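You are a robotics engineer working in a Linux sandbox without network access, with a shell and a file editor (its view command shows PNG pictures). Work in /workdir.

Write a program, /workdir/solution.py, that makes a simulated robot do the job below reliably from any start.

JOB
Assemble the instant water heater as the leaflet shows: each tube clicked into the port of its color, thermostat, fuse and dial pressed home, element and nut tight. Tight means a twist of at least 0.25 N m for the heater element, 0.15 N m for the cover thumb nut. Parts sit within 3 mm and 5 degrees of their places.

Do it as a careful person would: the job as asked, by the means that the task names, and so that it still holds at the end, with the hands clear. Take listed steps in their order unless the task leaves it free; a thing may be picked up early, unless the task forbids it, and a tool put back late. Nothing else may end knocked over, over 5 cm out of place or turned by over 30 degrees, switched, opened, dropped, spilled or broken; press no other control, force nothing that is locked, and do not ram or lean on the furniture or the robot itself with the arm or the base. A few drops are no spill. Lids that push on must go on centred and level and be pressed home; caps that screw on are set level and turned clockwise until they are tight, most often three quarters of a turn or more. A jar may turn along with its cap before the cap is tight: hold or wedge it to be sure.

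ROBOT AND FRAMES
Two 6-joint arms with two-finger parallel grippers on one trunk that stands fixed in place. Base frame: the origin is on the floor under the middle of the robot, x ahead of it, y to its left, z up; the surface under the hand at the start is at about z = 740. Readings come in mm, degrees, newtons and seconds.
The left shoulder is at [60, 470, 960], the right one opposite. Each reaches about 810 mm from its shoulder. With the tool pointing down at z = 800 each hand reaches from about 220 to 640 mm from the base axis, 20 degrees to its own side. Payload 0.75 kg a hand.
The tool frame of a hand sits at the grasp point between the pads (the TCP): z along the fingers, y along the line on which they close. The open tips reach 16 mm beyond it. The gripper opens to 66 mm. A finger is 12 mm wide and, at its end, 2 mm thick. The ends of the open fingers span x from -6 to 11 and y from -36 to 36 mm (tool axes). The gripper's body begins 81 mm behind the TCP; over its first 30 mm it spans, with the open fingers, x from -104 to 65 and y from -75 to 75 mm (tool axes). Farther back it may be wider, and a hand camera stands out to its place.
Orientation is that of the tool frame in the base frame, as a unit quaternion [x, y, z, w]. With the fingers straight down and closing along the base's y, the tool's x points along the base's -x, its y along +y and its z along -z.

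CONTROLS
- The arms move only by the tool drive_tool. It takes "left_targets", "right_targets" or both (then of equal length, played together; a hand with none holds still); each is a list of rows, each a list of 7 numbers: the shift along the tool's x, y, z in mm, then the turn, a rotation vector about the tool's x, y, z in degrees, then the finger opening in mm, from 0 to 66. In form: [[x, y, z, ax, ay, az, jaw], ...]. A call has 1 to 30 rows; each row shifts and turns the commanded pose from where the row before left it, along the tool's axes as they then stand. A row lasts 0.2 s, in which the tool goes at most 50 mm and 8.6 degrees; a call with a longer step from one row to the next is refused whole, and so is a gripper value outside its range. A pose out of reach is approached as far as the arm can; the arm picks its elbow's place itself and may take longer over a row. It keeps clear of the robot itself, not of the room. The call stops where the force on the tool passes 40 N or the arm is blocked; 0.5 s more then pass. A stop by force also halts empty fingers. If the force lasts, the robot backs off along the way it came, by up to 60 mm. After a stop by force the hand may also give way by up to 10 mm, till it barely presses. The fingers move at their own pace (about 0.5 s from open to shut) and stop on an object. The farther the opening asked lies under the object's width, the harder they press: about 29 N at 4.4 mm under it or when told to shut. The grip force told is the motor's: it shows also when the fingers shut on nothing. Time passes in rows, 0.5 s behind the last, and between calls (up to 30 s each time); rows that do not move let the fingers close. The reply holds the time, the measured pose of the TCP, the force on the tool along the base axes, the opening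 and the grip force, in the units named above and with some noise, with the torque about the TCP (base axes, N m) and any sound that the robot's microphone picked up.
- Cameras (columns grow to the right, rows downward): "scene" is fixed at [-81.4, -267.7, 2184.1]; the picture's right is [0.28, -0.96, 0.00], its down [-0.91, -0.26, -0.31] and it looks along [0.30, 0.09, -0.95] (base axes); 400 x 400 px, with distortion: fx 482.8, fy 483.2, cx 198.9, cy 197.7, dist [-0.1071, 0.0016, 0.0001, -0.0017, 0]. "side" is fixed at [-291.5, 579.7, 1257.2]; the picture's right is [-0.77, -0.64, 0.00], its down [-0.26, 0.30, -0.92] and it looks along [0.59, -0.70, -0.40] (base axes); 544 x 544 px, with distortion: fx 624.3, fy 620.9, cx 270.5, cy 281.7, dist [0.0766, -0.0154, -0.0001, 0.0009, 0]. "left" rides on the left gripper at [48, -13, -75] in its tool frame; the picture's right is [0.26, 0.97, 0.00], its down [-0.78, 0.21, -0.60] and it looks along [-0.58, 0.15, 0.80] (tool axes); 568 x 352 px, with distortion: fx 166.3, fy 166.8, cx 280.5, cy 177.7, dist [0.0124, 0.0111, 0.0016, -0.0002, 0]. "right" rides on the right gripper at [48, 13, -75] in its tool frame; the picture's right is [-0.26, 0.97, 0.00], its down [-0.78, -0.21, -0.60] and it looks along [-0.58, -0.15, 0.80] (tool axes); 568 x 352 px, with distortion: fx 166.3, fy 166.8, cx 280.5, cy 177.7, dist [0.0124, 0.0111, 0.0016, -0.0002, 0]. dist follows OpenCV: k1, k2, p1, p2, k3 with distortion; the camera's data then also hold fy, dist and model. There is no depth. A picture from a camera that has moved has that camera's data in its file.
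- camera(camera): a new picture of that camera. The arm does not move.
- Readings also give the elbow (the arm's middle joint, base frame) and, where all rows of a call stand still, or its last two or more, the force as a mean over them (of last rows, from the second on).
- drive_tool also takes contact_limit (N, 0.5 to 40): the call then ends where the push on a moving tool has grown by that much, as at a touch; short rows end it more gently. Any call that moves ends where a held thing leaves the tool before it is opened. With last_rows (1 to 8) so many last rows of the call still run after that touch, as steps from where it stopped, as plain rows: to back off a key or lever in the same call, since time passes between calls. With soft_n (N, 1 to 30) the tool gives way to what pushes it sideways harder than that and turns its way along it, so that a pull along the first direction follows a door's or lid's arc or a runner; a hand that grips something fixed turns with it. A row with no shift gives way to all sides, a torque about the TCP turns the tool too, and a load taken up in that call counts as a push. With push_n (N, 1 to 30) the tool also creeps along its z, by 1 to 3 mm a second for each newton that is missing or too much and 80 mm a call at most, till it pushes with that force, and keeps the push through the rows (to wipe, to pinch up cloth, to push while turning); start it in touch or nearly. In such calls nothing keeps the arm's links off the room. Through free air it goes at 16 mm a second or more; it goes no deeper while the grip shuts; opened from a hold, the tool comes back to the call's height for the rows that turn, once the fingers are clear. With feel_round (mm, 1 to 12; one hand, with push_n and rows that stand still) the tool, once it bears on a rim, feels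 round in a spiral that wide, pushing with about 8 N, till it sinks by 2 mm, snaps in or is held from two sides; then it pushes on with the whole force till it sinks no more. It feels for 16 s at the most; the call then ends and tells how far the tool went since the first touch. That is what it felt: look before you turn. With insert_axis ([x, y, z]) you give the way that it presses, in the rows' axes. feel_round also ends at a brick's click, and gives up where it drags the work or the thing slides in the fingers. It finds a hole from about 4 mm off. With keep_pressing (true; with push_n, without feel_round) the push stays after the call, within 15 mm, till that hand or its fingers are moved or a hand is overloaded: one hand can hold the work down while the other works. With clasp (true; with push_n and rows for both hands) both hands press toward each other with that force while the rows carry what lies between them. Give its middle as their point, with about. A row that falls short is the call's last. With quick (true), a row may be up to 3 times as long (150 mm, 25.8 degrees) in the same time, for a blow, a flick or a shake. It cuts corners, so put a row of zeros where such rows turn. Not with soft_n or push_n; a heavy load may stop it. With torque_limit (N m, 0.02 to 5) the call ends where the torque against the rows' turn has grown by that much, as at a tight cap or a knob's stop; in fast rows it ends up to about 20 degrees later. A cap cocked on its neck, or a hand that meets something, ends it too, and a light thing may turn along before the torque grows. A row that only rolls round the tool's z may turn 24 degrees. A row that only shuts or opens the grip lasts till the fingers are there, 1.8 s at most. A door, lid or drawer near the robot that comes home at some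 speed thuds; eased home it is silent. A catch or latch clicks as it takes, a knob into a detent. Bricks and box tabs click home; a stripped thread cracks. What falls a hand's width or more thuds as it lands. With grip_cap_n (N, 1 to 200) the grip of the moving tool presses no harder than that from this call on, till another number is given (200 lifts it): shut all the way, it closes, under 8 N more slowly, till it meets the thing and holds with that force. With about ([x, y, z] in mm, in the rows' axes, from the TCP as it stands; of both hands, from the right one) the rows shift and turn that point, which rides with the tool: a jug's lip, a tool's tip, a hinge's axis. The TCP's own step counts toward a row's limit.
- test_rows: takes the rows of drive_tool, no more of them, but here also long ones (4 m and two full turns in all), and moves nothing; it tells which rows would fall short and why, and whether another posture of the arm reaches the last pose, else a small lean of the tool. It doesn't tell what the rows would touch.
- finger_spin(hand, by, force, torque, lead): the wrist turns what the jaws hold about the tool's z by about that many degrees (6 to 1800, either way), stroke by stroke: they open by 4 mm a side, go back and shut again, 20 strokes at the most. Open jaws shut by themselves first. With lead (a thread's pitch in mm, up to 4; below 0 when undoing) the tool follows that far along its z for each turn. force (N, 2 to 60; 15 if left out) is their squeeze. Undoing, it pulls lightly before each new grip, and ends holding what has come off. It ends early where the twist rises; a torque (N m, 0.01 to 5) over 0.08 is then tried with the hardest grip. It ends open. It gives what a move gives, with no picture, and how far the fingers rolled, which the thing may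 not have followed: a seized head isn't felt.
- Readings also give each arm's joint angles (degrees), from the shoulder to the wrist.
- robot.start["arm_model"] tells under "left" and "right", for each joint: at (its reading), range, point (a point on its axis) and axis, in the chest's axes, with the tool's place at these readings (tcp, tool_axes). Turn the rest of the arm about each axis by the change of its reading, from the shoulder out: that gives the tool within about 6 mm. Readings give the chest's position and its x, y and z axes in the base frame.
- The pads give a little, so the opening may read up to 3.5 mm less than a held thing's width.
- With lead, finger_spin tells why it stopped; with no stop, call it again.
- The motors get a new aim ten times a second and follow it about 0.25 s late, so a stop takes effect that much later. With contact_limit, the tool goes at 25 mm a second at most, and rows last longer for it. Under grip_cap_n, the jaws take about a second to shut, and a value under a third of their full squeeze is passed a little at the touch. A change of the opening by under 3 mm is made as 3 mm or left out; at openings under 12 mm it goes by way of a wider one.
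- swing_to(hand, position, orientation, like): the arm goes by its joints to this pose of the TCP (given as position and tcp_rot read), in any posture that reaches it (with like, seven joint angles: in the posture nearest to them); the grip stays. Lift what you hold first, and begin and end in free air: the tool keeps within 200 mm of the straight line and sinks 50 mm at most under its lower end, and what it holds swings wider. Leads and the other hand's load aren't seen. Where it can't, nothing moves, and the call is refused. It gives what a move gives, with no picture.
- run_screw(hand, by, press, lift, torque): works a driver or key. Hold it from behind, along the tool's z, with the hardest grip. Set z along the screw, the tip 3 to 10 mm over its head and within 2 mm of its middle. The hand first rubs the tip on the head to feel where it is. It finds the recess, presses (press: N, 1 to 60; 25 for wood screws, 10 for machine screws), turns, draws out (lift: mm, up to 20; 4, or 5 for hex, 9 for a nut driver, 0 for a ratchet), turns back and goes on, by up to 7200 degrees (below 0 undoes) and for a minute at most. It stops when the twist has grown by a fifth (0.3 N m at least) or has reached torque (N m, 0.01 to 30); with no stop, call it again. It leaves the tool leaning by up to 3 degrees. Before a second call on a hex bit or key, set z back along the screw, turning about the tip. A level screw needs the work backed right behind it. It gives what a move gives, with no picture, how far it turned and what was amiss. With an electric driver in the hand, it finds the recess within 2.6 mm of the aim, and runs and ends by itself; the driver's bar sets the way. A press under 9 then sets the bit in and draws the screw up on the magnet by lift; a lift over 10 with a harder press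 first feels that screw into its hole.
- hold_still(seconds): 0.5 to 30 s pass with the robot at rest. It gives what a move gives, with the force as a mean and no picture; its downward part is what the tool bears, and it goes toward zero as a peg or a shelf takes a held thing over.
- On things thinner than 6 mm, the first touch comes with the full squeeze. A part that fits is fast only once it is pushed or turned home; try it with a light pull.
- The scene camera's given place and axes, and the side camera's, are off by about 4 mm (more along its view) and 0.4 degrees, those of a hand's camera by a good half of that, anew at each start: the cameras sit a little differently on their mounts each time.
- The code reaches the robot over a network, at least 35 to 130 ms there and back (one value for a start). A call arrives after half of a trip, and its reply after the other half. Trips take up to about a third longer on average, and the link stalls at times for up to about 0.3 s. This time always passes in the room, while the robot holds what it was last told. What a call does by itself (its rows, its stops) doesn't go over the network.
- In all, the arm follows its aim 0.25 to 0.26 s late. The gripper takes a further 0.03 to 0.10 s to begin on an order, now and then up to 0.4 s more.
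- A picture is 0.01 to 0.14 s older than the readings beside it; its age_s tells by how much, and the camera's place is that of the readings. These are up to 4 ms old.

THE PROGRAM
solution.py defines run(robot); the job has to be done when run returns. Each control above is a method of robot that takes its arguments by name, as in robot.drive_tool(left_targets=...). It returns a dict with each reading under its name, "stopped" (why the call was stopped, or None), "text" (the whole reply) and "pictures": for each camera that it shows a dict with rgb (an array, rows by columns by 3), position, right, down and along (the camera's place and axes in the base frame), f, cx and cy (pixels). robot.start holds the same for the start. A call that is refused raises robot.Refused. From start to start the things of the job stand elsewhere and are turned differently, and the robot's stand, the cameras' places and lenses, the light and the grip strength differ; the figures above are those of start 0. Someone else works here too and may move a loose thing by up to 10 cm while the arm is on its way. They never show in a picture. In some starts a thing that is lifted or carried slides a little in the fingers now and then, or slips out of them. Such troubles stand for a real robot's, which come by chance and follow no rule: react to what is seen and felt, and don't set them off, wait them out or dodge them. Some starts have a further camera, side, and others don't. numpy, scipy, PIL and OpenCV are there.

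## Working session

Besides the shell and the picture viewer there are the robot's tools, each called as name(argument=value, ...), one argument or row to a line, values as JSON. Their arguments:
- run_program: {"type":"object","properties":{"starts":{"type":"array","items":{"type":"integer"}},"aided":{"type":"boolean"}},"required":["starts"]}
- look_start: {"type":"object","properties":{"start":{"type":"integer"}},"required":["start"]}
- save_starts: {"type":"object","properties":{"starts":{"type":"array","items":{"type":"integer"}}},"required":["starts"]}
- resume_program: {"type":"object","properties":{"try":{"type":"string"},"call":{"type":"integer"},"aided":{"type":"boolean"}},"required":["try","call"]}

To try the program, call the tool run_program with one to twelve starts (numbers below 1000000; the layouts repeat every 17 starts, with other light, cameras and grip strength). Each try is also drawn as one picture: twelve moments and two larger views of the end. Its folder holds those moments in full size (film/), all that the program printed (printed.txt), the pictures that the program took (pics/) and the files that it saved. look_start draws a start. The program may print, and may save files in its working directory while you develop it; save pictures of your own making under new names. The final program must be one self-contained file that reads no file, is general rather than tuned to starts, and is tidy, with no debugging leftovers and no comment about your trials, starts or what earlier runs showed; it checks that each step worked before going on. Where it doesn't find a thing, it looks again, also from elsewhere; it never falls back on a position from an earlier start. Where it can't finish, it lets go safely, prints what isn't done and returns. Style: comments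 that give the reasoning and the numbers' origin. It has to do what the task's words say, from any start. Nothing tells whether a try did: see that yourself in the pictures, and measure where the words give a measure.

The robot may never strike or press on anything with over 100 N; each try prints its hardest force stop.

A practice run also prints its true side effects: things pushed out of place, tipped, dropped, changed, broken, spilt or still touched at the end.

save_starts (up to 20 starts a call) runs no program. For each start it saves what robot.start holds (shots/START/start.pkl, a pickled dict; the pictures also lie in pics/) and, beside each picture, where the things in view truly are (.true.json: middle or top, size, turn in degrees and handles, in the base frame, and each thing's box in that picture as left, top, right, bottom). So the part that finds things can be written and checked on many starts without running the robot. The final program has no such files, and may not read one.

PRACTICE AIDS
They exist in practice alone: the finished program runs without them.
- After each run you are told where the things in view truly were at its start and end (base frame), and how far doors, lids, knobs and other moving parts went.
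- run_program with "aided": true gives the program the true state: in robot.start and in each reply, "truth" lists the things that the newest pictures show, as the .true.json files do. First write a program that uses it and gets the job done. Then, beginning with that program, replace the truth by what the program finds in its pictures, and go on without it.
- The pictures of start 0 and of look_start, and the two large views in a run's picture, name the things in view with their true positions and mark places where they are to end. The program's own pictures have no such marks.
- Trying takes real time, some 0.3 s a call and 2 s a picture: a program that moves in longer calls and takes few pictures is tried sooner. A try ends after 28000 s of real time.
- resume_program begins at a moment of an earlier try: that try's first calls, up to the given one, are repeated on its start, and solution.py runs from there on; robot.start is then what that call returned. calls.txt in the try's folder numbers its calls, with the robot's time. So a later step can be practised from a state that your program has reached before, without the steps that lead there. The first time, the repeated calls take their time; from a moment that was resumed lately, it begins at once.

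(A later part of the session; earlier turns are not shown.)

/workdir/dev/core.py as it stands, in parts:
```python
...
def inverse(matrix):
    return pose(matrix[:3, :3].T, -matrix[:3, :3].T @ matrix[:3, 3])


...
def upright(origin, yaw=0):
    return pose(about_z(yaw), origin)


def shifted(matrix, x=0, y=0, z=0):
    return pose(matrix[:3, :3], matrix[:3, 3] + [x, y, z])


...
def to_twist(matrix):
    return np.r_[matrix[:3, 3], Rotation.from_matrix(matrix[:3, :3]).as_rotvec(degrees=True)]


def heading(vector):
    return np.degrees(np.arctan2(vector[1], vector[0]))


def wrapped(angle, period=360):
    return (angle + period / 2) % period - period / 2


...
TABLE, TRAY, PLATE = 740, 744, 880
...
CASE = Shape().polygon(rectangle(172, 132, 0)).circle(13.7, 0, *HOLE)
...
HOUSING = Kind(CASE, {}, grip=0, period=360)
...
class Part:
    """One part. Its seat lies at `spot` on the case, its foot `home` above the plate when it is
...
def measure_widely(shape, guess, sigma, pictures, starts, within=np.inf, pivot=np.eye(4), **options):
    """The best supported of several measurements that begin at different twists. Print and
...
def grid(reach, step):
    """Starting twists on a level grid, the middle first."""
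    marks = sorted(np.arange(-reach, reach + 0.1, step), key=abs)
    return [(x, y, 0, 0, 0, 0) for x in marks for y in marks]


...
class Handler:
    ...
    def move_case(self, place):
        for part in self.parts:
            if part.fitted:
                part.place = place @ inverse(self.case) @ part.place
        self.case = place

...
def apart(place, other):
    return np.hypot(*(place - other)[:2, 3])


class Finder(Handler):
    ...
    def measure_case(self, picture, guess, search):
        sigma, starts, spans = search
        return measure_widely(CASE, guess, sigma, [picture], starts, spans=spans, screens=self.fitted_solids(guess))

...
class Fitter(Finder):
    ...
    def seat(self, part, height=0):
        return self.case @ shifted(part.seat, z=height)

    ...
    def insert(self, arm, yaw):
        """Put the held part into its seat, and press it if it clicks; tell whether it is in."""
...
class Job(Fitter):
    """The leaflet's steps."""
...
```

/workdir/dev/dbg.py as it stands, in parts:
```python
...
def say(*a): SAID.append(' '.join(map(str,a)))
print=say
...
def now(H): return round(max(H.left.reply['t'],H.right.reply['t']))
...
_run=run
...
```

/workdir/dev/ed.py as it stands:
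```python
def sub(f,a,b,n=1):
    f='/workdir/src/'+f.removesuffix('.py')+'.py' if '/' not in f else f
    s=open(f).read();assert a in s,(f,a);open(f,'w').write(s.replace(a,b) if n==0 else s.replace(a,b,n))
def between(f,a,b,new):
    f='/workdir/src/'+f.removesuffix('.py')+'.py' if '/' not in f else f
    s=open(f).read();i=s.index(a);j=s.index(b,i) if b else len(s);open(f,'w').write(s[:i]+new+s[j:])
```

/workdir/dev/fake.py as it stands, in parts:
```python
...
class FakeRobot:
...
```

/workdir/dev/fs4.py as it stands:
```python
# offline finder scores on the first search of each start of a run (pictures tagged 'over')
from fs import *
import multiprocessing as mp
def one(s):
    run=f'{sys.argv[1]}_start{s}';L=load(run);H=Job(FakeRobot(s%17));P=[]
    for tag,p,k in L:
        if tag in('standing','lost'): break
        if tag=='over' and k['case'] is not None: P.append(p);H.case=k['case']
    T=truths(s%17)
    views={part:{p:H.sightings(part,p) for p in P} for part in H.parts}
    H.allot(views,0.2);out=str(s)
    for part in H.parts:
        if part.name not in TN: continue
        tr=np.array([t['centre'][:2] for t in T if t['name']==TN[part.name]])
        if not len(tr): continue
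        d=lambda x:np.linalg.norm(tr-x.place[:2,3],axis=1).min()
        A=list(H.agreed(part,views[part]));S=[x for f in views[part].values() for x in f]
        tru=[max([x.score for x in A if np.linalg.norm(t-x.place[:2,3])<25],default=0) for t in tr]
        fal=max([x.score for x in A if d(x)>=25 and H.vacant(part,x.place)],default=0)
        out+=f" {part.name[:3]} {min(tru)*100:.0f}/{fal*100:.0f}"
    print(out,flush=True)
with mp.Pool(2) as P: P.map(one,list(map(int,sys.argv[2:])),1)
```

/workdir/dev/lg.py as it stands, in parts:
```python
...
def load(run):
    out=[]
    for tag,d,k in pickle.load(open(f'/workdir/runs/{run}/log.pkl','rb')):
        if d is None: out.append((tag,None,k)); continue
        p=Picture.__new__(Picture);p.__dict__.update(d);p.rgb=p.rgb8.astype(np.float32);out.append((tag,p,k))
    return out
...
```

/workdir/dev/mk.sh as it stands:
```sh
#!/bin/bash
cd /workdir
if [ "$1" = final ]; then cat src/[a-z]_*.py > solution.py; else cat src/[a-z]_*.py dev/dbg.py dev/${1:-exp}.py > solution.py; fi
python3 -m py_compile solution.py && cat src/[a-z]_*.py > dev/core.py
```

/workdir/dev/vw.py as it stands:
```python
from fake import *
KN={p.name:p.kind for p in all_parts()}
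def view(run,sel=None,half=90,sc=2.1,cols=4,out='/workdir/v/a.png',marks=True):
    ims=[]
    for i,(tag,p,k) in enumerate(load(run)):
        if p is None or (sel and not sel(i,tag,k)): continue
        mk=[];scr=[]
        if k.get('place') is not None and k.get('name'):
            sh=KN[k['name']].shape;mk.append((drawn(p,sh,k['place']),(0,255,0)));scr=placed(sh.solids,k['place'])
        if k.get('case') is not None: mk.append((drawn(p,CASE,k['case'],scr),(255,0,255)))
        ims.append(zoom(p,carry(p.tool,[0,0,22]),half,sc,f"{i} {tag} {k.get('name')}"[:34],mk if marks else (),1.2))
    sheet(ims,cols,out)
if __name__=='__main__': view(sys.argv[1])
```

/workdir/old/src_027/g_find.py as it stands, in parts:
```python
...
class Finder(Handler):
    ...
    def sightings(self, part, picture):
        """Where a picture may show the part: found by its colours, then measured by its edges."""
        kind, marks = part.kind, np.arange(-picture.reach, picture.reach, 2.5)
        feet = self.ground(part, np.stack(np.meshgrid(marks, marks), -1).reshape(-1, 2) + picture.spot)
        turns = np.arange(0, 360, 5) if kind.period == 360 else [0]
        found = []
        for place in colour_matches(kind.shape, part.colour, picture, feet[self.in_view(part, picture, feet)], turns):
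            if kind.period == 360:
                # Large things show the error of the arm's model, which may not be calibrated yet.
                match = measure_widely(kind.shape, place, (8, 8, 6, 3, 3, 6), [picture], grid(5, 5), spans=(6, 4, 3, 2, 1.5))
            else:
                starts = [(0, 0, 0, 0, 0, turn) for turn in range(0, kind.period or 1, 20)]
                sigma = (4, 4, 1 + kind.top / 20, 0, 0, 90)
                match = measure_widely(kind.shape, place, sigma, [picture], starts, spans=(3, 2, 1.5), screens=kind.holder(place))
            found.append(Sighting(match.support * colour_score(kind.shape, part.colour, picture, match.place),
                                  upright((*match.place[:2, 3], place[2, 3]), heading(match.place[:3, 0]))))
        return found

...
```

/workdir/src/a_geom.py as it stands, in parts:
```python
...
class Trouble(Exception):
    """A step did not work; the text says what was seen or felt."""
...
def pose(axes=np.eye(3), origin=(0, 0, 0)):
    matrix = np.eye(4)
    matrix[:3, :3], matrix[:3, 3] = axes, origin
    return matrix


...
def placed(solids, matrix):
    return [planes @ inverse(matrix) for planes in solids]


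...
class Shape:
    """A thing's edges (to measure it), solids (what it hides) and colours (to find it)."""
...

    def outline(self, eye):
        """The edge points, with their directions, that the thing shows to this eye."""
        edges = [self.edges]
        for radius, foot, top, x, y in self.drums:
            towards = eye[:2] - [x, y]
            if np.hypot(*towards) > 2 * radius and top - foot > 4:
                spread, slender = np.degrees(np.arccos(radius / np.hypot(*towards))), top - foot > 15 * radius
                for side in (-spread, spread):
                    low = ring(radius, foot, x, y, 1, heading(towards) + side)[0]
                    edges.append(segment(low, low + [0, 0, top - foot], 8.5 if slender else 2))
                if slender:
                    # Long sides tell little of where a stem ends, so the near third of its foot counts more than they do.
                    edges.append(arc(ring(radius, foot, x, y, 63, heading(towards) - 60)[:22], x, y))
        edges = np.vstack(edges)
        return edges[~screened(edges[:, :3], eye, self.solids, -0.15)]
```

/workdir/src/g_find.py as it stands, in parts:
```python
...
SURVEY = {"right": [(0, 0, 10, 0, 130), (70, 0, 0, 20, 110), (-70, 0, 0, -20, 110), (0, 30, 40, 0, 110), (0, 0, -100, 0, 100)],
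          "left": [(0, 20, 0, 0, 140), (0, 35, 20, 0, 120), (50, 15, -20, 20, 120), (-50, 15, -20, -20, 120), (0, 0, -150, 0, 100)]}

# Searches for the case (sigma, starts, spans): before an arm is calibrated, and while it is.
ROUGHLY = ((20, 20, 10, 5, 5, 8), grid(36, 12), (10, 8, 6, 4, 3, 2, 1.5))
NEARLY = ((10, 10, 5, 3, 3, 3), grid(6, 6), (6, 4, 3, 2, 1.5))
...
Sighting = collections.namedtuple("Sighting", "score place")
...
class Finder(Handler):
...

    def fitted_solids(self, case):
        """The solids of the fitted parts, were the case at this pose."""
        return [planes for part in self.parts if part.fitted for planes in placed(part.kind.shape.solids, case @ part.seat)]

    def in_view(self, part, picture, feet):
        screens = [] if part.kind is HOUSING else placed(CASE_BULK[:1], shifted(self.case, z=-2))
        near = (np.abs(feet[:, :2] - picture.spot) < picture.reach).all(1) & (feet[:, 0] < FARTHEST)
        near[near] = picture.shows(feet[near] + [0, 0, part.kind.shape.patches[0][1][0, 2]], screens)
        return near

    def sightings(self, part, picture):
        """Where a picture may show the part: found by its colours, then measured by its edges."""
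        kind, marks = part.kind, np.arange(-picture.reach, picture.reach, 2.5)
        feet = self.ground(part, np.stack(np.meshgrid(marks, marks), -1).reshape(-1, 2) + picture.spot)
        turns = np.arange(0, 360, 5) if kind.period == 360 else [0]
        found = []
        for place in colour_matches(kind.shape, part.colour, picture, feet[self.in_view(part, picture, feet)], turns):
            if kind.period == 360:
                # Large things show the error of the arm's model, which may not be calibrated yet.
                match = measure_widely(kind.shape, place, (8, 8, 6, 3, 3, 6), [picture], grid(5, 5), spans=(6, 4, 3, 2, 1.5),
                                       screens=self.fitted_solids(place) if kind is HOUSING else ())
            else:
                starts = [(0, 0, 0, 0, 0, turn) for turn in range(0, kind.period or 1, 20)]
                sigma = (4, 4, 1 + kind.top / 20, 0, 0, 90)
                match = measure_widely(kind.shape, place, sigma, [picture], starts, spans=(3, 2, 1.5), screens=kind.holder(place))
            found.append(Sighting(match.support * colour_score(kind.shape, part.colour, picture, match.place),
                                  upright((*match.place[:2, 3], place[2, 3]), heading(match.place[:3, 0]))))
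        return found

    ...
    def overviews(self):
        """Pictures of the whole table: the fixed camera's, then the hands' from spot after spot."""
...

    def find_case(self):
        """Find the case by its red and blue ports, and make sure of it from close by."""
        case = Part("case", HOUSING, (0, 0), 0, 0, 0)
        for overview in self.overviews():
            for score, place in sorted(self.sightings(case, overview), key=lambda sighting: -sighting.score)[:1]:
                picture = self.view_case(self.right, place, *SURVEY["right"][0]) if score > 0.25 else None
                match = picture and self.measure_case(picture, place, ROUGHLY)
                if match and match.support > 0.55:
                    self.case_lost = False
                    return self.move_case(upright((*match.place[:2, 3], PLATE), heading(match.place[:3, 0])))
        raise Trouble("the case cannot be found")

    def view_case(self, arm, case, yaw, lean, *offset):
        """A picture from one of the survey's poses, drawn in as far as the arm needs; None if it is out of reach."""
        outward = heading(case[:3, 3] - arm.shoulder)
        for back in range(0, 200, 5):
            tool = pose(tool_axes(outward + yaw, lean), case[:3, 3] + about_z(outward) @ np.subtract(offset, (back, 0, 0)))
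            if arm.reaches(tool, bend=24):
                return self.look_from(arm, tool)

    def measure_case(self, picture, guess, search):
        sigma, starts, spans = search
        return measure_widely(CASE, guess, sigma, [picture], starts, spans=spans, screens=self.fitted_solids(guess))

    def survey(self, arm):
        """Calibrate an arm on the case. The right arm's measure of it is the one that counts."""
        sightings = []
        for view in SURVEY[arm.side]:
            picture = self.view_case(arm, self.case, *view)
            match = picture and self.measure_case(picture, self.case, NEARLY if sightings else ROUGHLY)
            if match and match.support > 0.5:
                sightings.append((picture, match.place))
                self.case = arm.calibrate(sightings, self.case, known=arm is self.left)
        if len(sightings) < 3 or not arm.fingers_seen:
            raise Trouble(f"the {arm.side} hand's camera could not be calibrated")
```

```bash
cd /workdir/dev; cat fake.py | head -60; cat > t27.py <<'E'
from vw import *
import time,multiprocessing as mp
def one(run):
    L=load(run);done=[];sets=[];seen={}
    for i,(tag,p,k) in enumerate(L):
        if tag=='done': done.append(k['name'])
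        if tag in('seated','held') and p.camera[2,3]>1060 and len(done) in(0,5,7,8,10,12) and seen.get(len(done),0)<1 and apart(p.tool,k['case'])<130:
            seen[len(done)]=1;sets.append((i,tag,p,list(done),k['case']))
    del L
    rng=np.random.default_rng(1);out=run
    for i,tag,p,done,case in sets:
        H=Job(FakeRobot(0));H.case=case
        for pt in H.parts: pt.fitted=pt.name in done
        a=rng.uniform(0,6.28);r=rng.uniform(40,100)
        g=shifted(case,r*np.cos(a),r*np.sin(a))@upright((0,0,0),rng.uniform(-10,10))
        t=time.time()
        best=max((H.measure_case(p,shifted(g,x,y),((20,20,10,5,5,8),[np.zeros(6)],(10,8,6,4,3,2,1.5))) for x,y,*_ in grid(105,15)),key=lambda m:m.support*np.sqrt(m.count))
        tr=H.measure_case(p,case,((20,20,10,5,5,8),[np.zeros(6)],(10,8,6,4,3,2,1.5)))
        out+='\n  %d %s n%d z%.0f: off %.0f yaw %.0f s%.2f c%d | true s%.2f c%d  %.0fs'%(i,tag,len(done),p.camera[2,3],apart(best.place,case),wrapped(heading(best.place[:3,0])-heading(case[:3,0])),best.support,best.count,tr.support,tr.count,time.time()-t)
    print(out,flush=True)
with mp.Pool(2) as P: P.map(one,sys.argv[1:],1)
E
python3 t27.py 027_start24 027_start19 027_start18 027_start20
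```

```text
from lg import *
class FakeRobot:
    def __init__(s,n): s.start=pickle.load(open(f'/workdir/shots/{n}/start.pkl','rb'))
def fullJ(A,q):
    T=A.forward(q);J=[]
    for e in np.eye(6):
        T2=A.forward(q+.01*e);J.append(np.r_[(T2[:3,3]-T[:3,3])/1000,Rotation.from_matrix(T2[:3,:3]@T[:3,:3].T).as_rotvec()]/np.radians(.01))
    return np.array(J).T
027_start24
  813 held n7 z1086: off 149 yaw 8 s0.71 c106 | true s0.22 c283  7s
  1141 held n10 z1093: off 162 yaw 3 s0.33 c265 | true s0.93 c15  5s
027_start19
  677 held n7 z1099: off 130 yaw 2 s0.63 c89 | true s0.23 c313  8s
  1014 held n10 z1114: off 1 yaw -0 s0.92 c83 | true s0.85 c81  8s
  1099 held n12 z1157: off 0 yaw 0 s0.92 c188 | true s0.92 c202  9s
027_start18
  651 held n7 z1086: off 54 yaw 0 s0.47 c218 | true s0.31 c301  7s
  967 held n10 z1107: off 6 yaw -1 s0.73 c136 | true s0.91 c163  7s
  1044 held n12 z1151: off 1 yaw 0 s0.90 c203 | true s0.80 c183  8s
027_start20
  941 held n7 z1088: off 88 yaw -1 s0.35 c179 | true s0.16 c381  7s
  1281 held n10 z1102: off 156 yaw -22 s0.42 c192 | true s0.65 c62  6s
  1358 held n12 z1158: off 0 yaw -1 s0.84 c189 | true s0.93 c195  10s
```

```bash
cd /workdir; cat dev/ed.py; cat > /tmp/e1.py <<'E'
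import sys;sys.path.insert(0,'/workdir/dev')
from ed import *
sub('a_geom.py','''    def outline(self, eye):''','''    def join(self, other, x=0, y=0, z=0):
        """Add another shape, shifted, but not its colours."""
        self.edges = np.r_[self.edges, other.edges + [x, y, z, 0, 0, 0]]
        self.drums += [np.add(drum, (0, z, z, x, y)) for drum in other.drums]
        self.solids += placed(other.solids, pose(origin=(x, y, z)))

    def outline(self, eye):''')
between('g_find.py','    def fitted_solids(self, case):','    def in_view(self','')
sub('g_find.py','''[picture], grid(5, 5), spans=(6, 4, 3, 2, 1.5),
                                       screens=self.fitted_solids(place) if kind is HOUSING else ())''','''[picture], grid(5, 5), spans=(6, 4, 3, 2, 1.5))''')
sub('g_find.py','''# Searches for the case (sigma, starts, spans): before an arm is calibrated, and while it is.
''','''# Searches for the case (sigma, starts, spans): after someone has moved it by up to 10 cm,
# before an arm is calibrated, and while it is.
WIDELY = ((100, 100, 2, 1, 1, 12), grid(105, 15), (10, 8, 6, 4, 3, 2, 1.5))
''')
between('g_find.py','    def find_case(self):','    def view_case(self','''    def case_guesses(self):
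        """Where the case may stand: by its edges near where it stood, else by its red and blue ports, which collets hide."""
        for view in SURVEY["right"] if self.case is not None else ():
            picture = self.view_case(self.right, self.case, *view)
            if picture:
                yield self.measure_case(picture, self.case, WIDELY).place
        for overview in self.overviews():
            found = self.sightings(Part("case", HOUSING, (0, 0), 0, 0, 0), overview)
            score, place = max(found, key=lambda sighting: sighting.score, default=Sighting(0, None))
            if score > 0.25:
                yield place

    def find_case(self):
        """Find the case, and make sure of it from close by."""
        for guess in self.case_guesses():
            picture = self.view_case(self.right, upright(guess[:3, 3]), *SURVEY["right"][0])
            match = picture and self.measure_case(picture, guess, ROUGHLY)
            if match and match.support > 0.55:
                self.case_lost = False
                return self.move_case(upright((*match.place[:2, 3], PLATE), heading(match.place[:3, 0])))
        raise Trouble("the case cannot be found")

''')
between('g_find.py','    def measure_case(self','    def survey(self','''    def measure_case(self, picture, guess, search):
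        """Measure the case together with the parts that are fitted to it."""
        (sigma, starts, spans), shape = search, Shape()
        shape.join(CASE)
        for part in self.parts:
            if part.fitted:
                shape.join(part.kind.shape, *part.seat[:3, 3])
        return measure_widely(shape, guess, sigma, [picture], starts, spans=spans)

''')
E
python3 /tmp/e1.py; dev/mk.sh full; cd dev; python3 - <<'E'
s=open('t27.py').read()
a=s.index('        best=');b=s.index('        tr=')
s=s[:a]+"        best=H.measure_case(p,g,WIDELY)\n"+s[b:]
s=s.replace("in('seated','held') and p.camera[2,3]>1060 and len(done) in(0,5,7,8,10,12)","in('seated','held') and p.camera[2,3]>1020 and len(done) in(3,6,9,10,12)")
s=s.replace("H.measure_case(p,case,((20","H.measure_case(p,case,((20")
open('t27.py','w').write(s)
E
python3 t27.py 027_start24 027_start19 027_start18 027_start20
```

```text
def sub(f,a,b,n=1):
    f='/workdir/src/'+f.removesuffix('.py')+'.py' if '/' not in f else f
    s=open(f).read();assert a in s,(f,a);open(f,'w').write(s.replace(a,b) if n==0 else s.replace(a,b,n))
def between(f,a,b,new):
    f='/workdir/src/'+f.removesuffix('.py')+'.py' if '/' not in f else f
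    s=open(f).read();i=s.index(a);j=s.index(b,i) if b else len(s);open(f,'w').write(s[:i]+new+s[j:])
027_start24
  491 held n3 z1056: off 4 yaw -1 s0.43 c314 | true s0.53 c324  9s
  755 held n6 z1048: off 1 yaw -0 s0.81 c591 | true s0.81 c591  16s
  1108 held n9 z1048: off 0 yaw -0 s0.70 c465 | true s0.71 c465  23s
  1141 held n10 z1093: off 194 yaw 1 s0.29 c989 | true s0.57 c69  25s
027_start19
  492 held n3 z1060: off 6 yaw -5 s0.39 c422 | true s0.70 c472  7s
  628 held n6 z1052: off 0 yaw -0 s0.75 c652 | true s0.75 c652  17s
  981 held n9 z1059: off 1 yaw -0 s0.75 c540 | true s0.75 c540  24s
  1014 held n10 z1114: off 1 yaw 0 s0.52 c577 | true s0.85 c556  29s
  1099 held n12 z1157: off 1 yaw -0 s0.83 c1062 | true s0.83 c1062  38s
027_start18
  456 held n3 z1050: off 1 yaw -0 s0.73 c497 | true s0.84 c501  11s
  600 held n6 z1051: off 0 yaw 0 s0.89 c558 | true s0.90 c560  16s
  936 held n9 z1053: off 3 yaw 1 s0.50 c581 | true s0.61 c633  25s
  967 held n10 z1107: off 208 yaw 3 s0.36 c896 | true s0.84 c408  28s
  1044 held n12 z1151: off 1 yaw -0 s0.84 c830 | true s0.83 c830  30s
027_start20
  748 held n3 z1056: off 4 yaw -4 s0.48 c410 | true s0.80 c387  12s
  884 held n6 z1053: off 1 yaw 0 s0.80 c711 | true s0.80 c711  17s
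  1243 held n9 z1055: off 3 yaw -0 s0.44 c647 | true s0.74 c659  24s
  1281 held n10 z1102: off 182 yaw -0 s0.28 c975 | true s0.92 c201  27s
  1358 held n12 z1158: off 0 yaw -0 s0.88 c1055 | true s0.88 c1055  37s
```

```bash
cd /workdir/dev; time python3 fs4.py 027 17 18 19 20 24 25 29 30 31 32 33 38; python3 lint.py core.py
```

```text
17 gas 76/10 ele 68/10 the 59/28 fus 74/0 col 51/20 cov 91/0 thu 68/22 dia 69/9 blu 66/12 whi 60/21 red 55/0
18 gas 84/9 ele 68/9 the 73/33 fus 80/0 col 50/29 cov 89/24 thu 70/40 dia 65/13 blu 67/11 whi 59/48 red 58/0
19 gas 77/13 ele 67/12 the 80/27 fus 89/0 col 56/13 cov 82/22 thu 83/20 dia 86/8 blu 63/9 whi 70/23 red 55/0
20 gas 86/9 ele 67/13 the 64/28 fus 79/0 col 57/22 cov 83/20 thu 80/22 dia 70/13 blu 59/13 whi 62/28 red 53/0
24 gas 87/12 ele 66/12 the 69/25 fus 88/0 col 60/16 cov 91/4 thu 80/24 dia 76/7 blu 62/8 whi 67/17 red 52/0
25 gas 96/11 ele 68/9 the 71/23 fus 85/0 col 49/21 cov 80/23 thu 71/15 dia 74/12 blu 60/9 whi 62/14 red 55/0
30 gas 85/13 ele 51/12 the 60/29 fus 80/0 col 61/24 cov 83/17 thu 82/22 dia 70/8 blu 63/7 whi 70/25 red 61/0
29 gas 79/11 ele 62/14 the 74/27 fus 82/0 col 50/27 cov 82/19 thu 72/21 dia 70/8 blu 59/4 whi 66/19 red 53/0
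31 gas 84/12 ele 68/11 the 72/26 fus 82/0 col 64/14 cov 84/16 thu 79/20 dia 71/10 blu 70/11 whi 77/15 red 58/0
32 gas 85/14 ele 64/14 the 80/27 fus 82/0 col 45/29 cov 89/24 thu 85/24 dia 82/15 blu 60/16 whi 72/19 red 46/0
33 gas 88/11 ele 68/11 the 74/24 fus 83/0 col 54/10 cov 81/25 thu 83/21 dia 86/11 blu 60/5 whi 67/25 red 59/0
38 gas 87/10 ele 64/16 the 67/26 fus 79/0 col 46/41 cov 83/20 thu 62/19 dia 54/11 blu 58/10 whi 53/22 red 49/6
no attr self note_done 1708
no attr self report_find 1270
no attr self report 1598
no attr self note_trouble 1740
unused [] []
long [687, 835, 918, 924, 1011, 1048, 1139, 1438, 1736, 1770, 1783]
real	3m40.300s
user	6m55.349s
sys	0m4.021s
```

```bash
cd /workdir; cat > dev/hook.py <<'E'

_nd=Job.note_done
def nd(self,part,h,c):
    _nd(self,part,h,c)
    key=int(abs(self.robot.start['left_position'][0])*10)%6
    if key<3 and len(self.done)==(6,9,11)[key]:
        true=self.case;self.move_case(shifted(self.case,-45,65 if key%2 else -65)@upright((0,0,0),6));t0=now(self);self.find_case()
        say('HOOK',len(self.done),to_twist(inverse(true)@self.case),now(self)-t0)
Job.note_done=nd
def main(robot): _run(robot)
E
dev/mk.sh hook; cat dev/say.sh
```

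```text
#!/bin/bash
for d in /workdir/runs/$1_start*; do echo "$(basename $d): $(cut -c1-${2:-150} $d/say.txt | sed 's/(the readings are.*//;s/the commanded pose.*//;s/; the comm.*//' | tr '\n' ' ' | tr -s ' ')"; done
```

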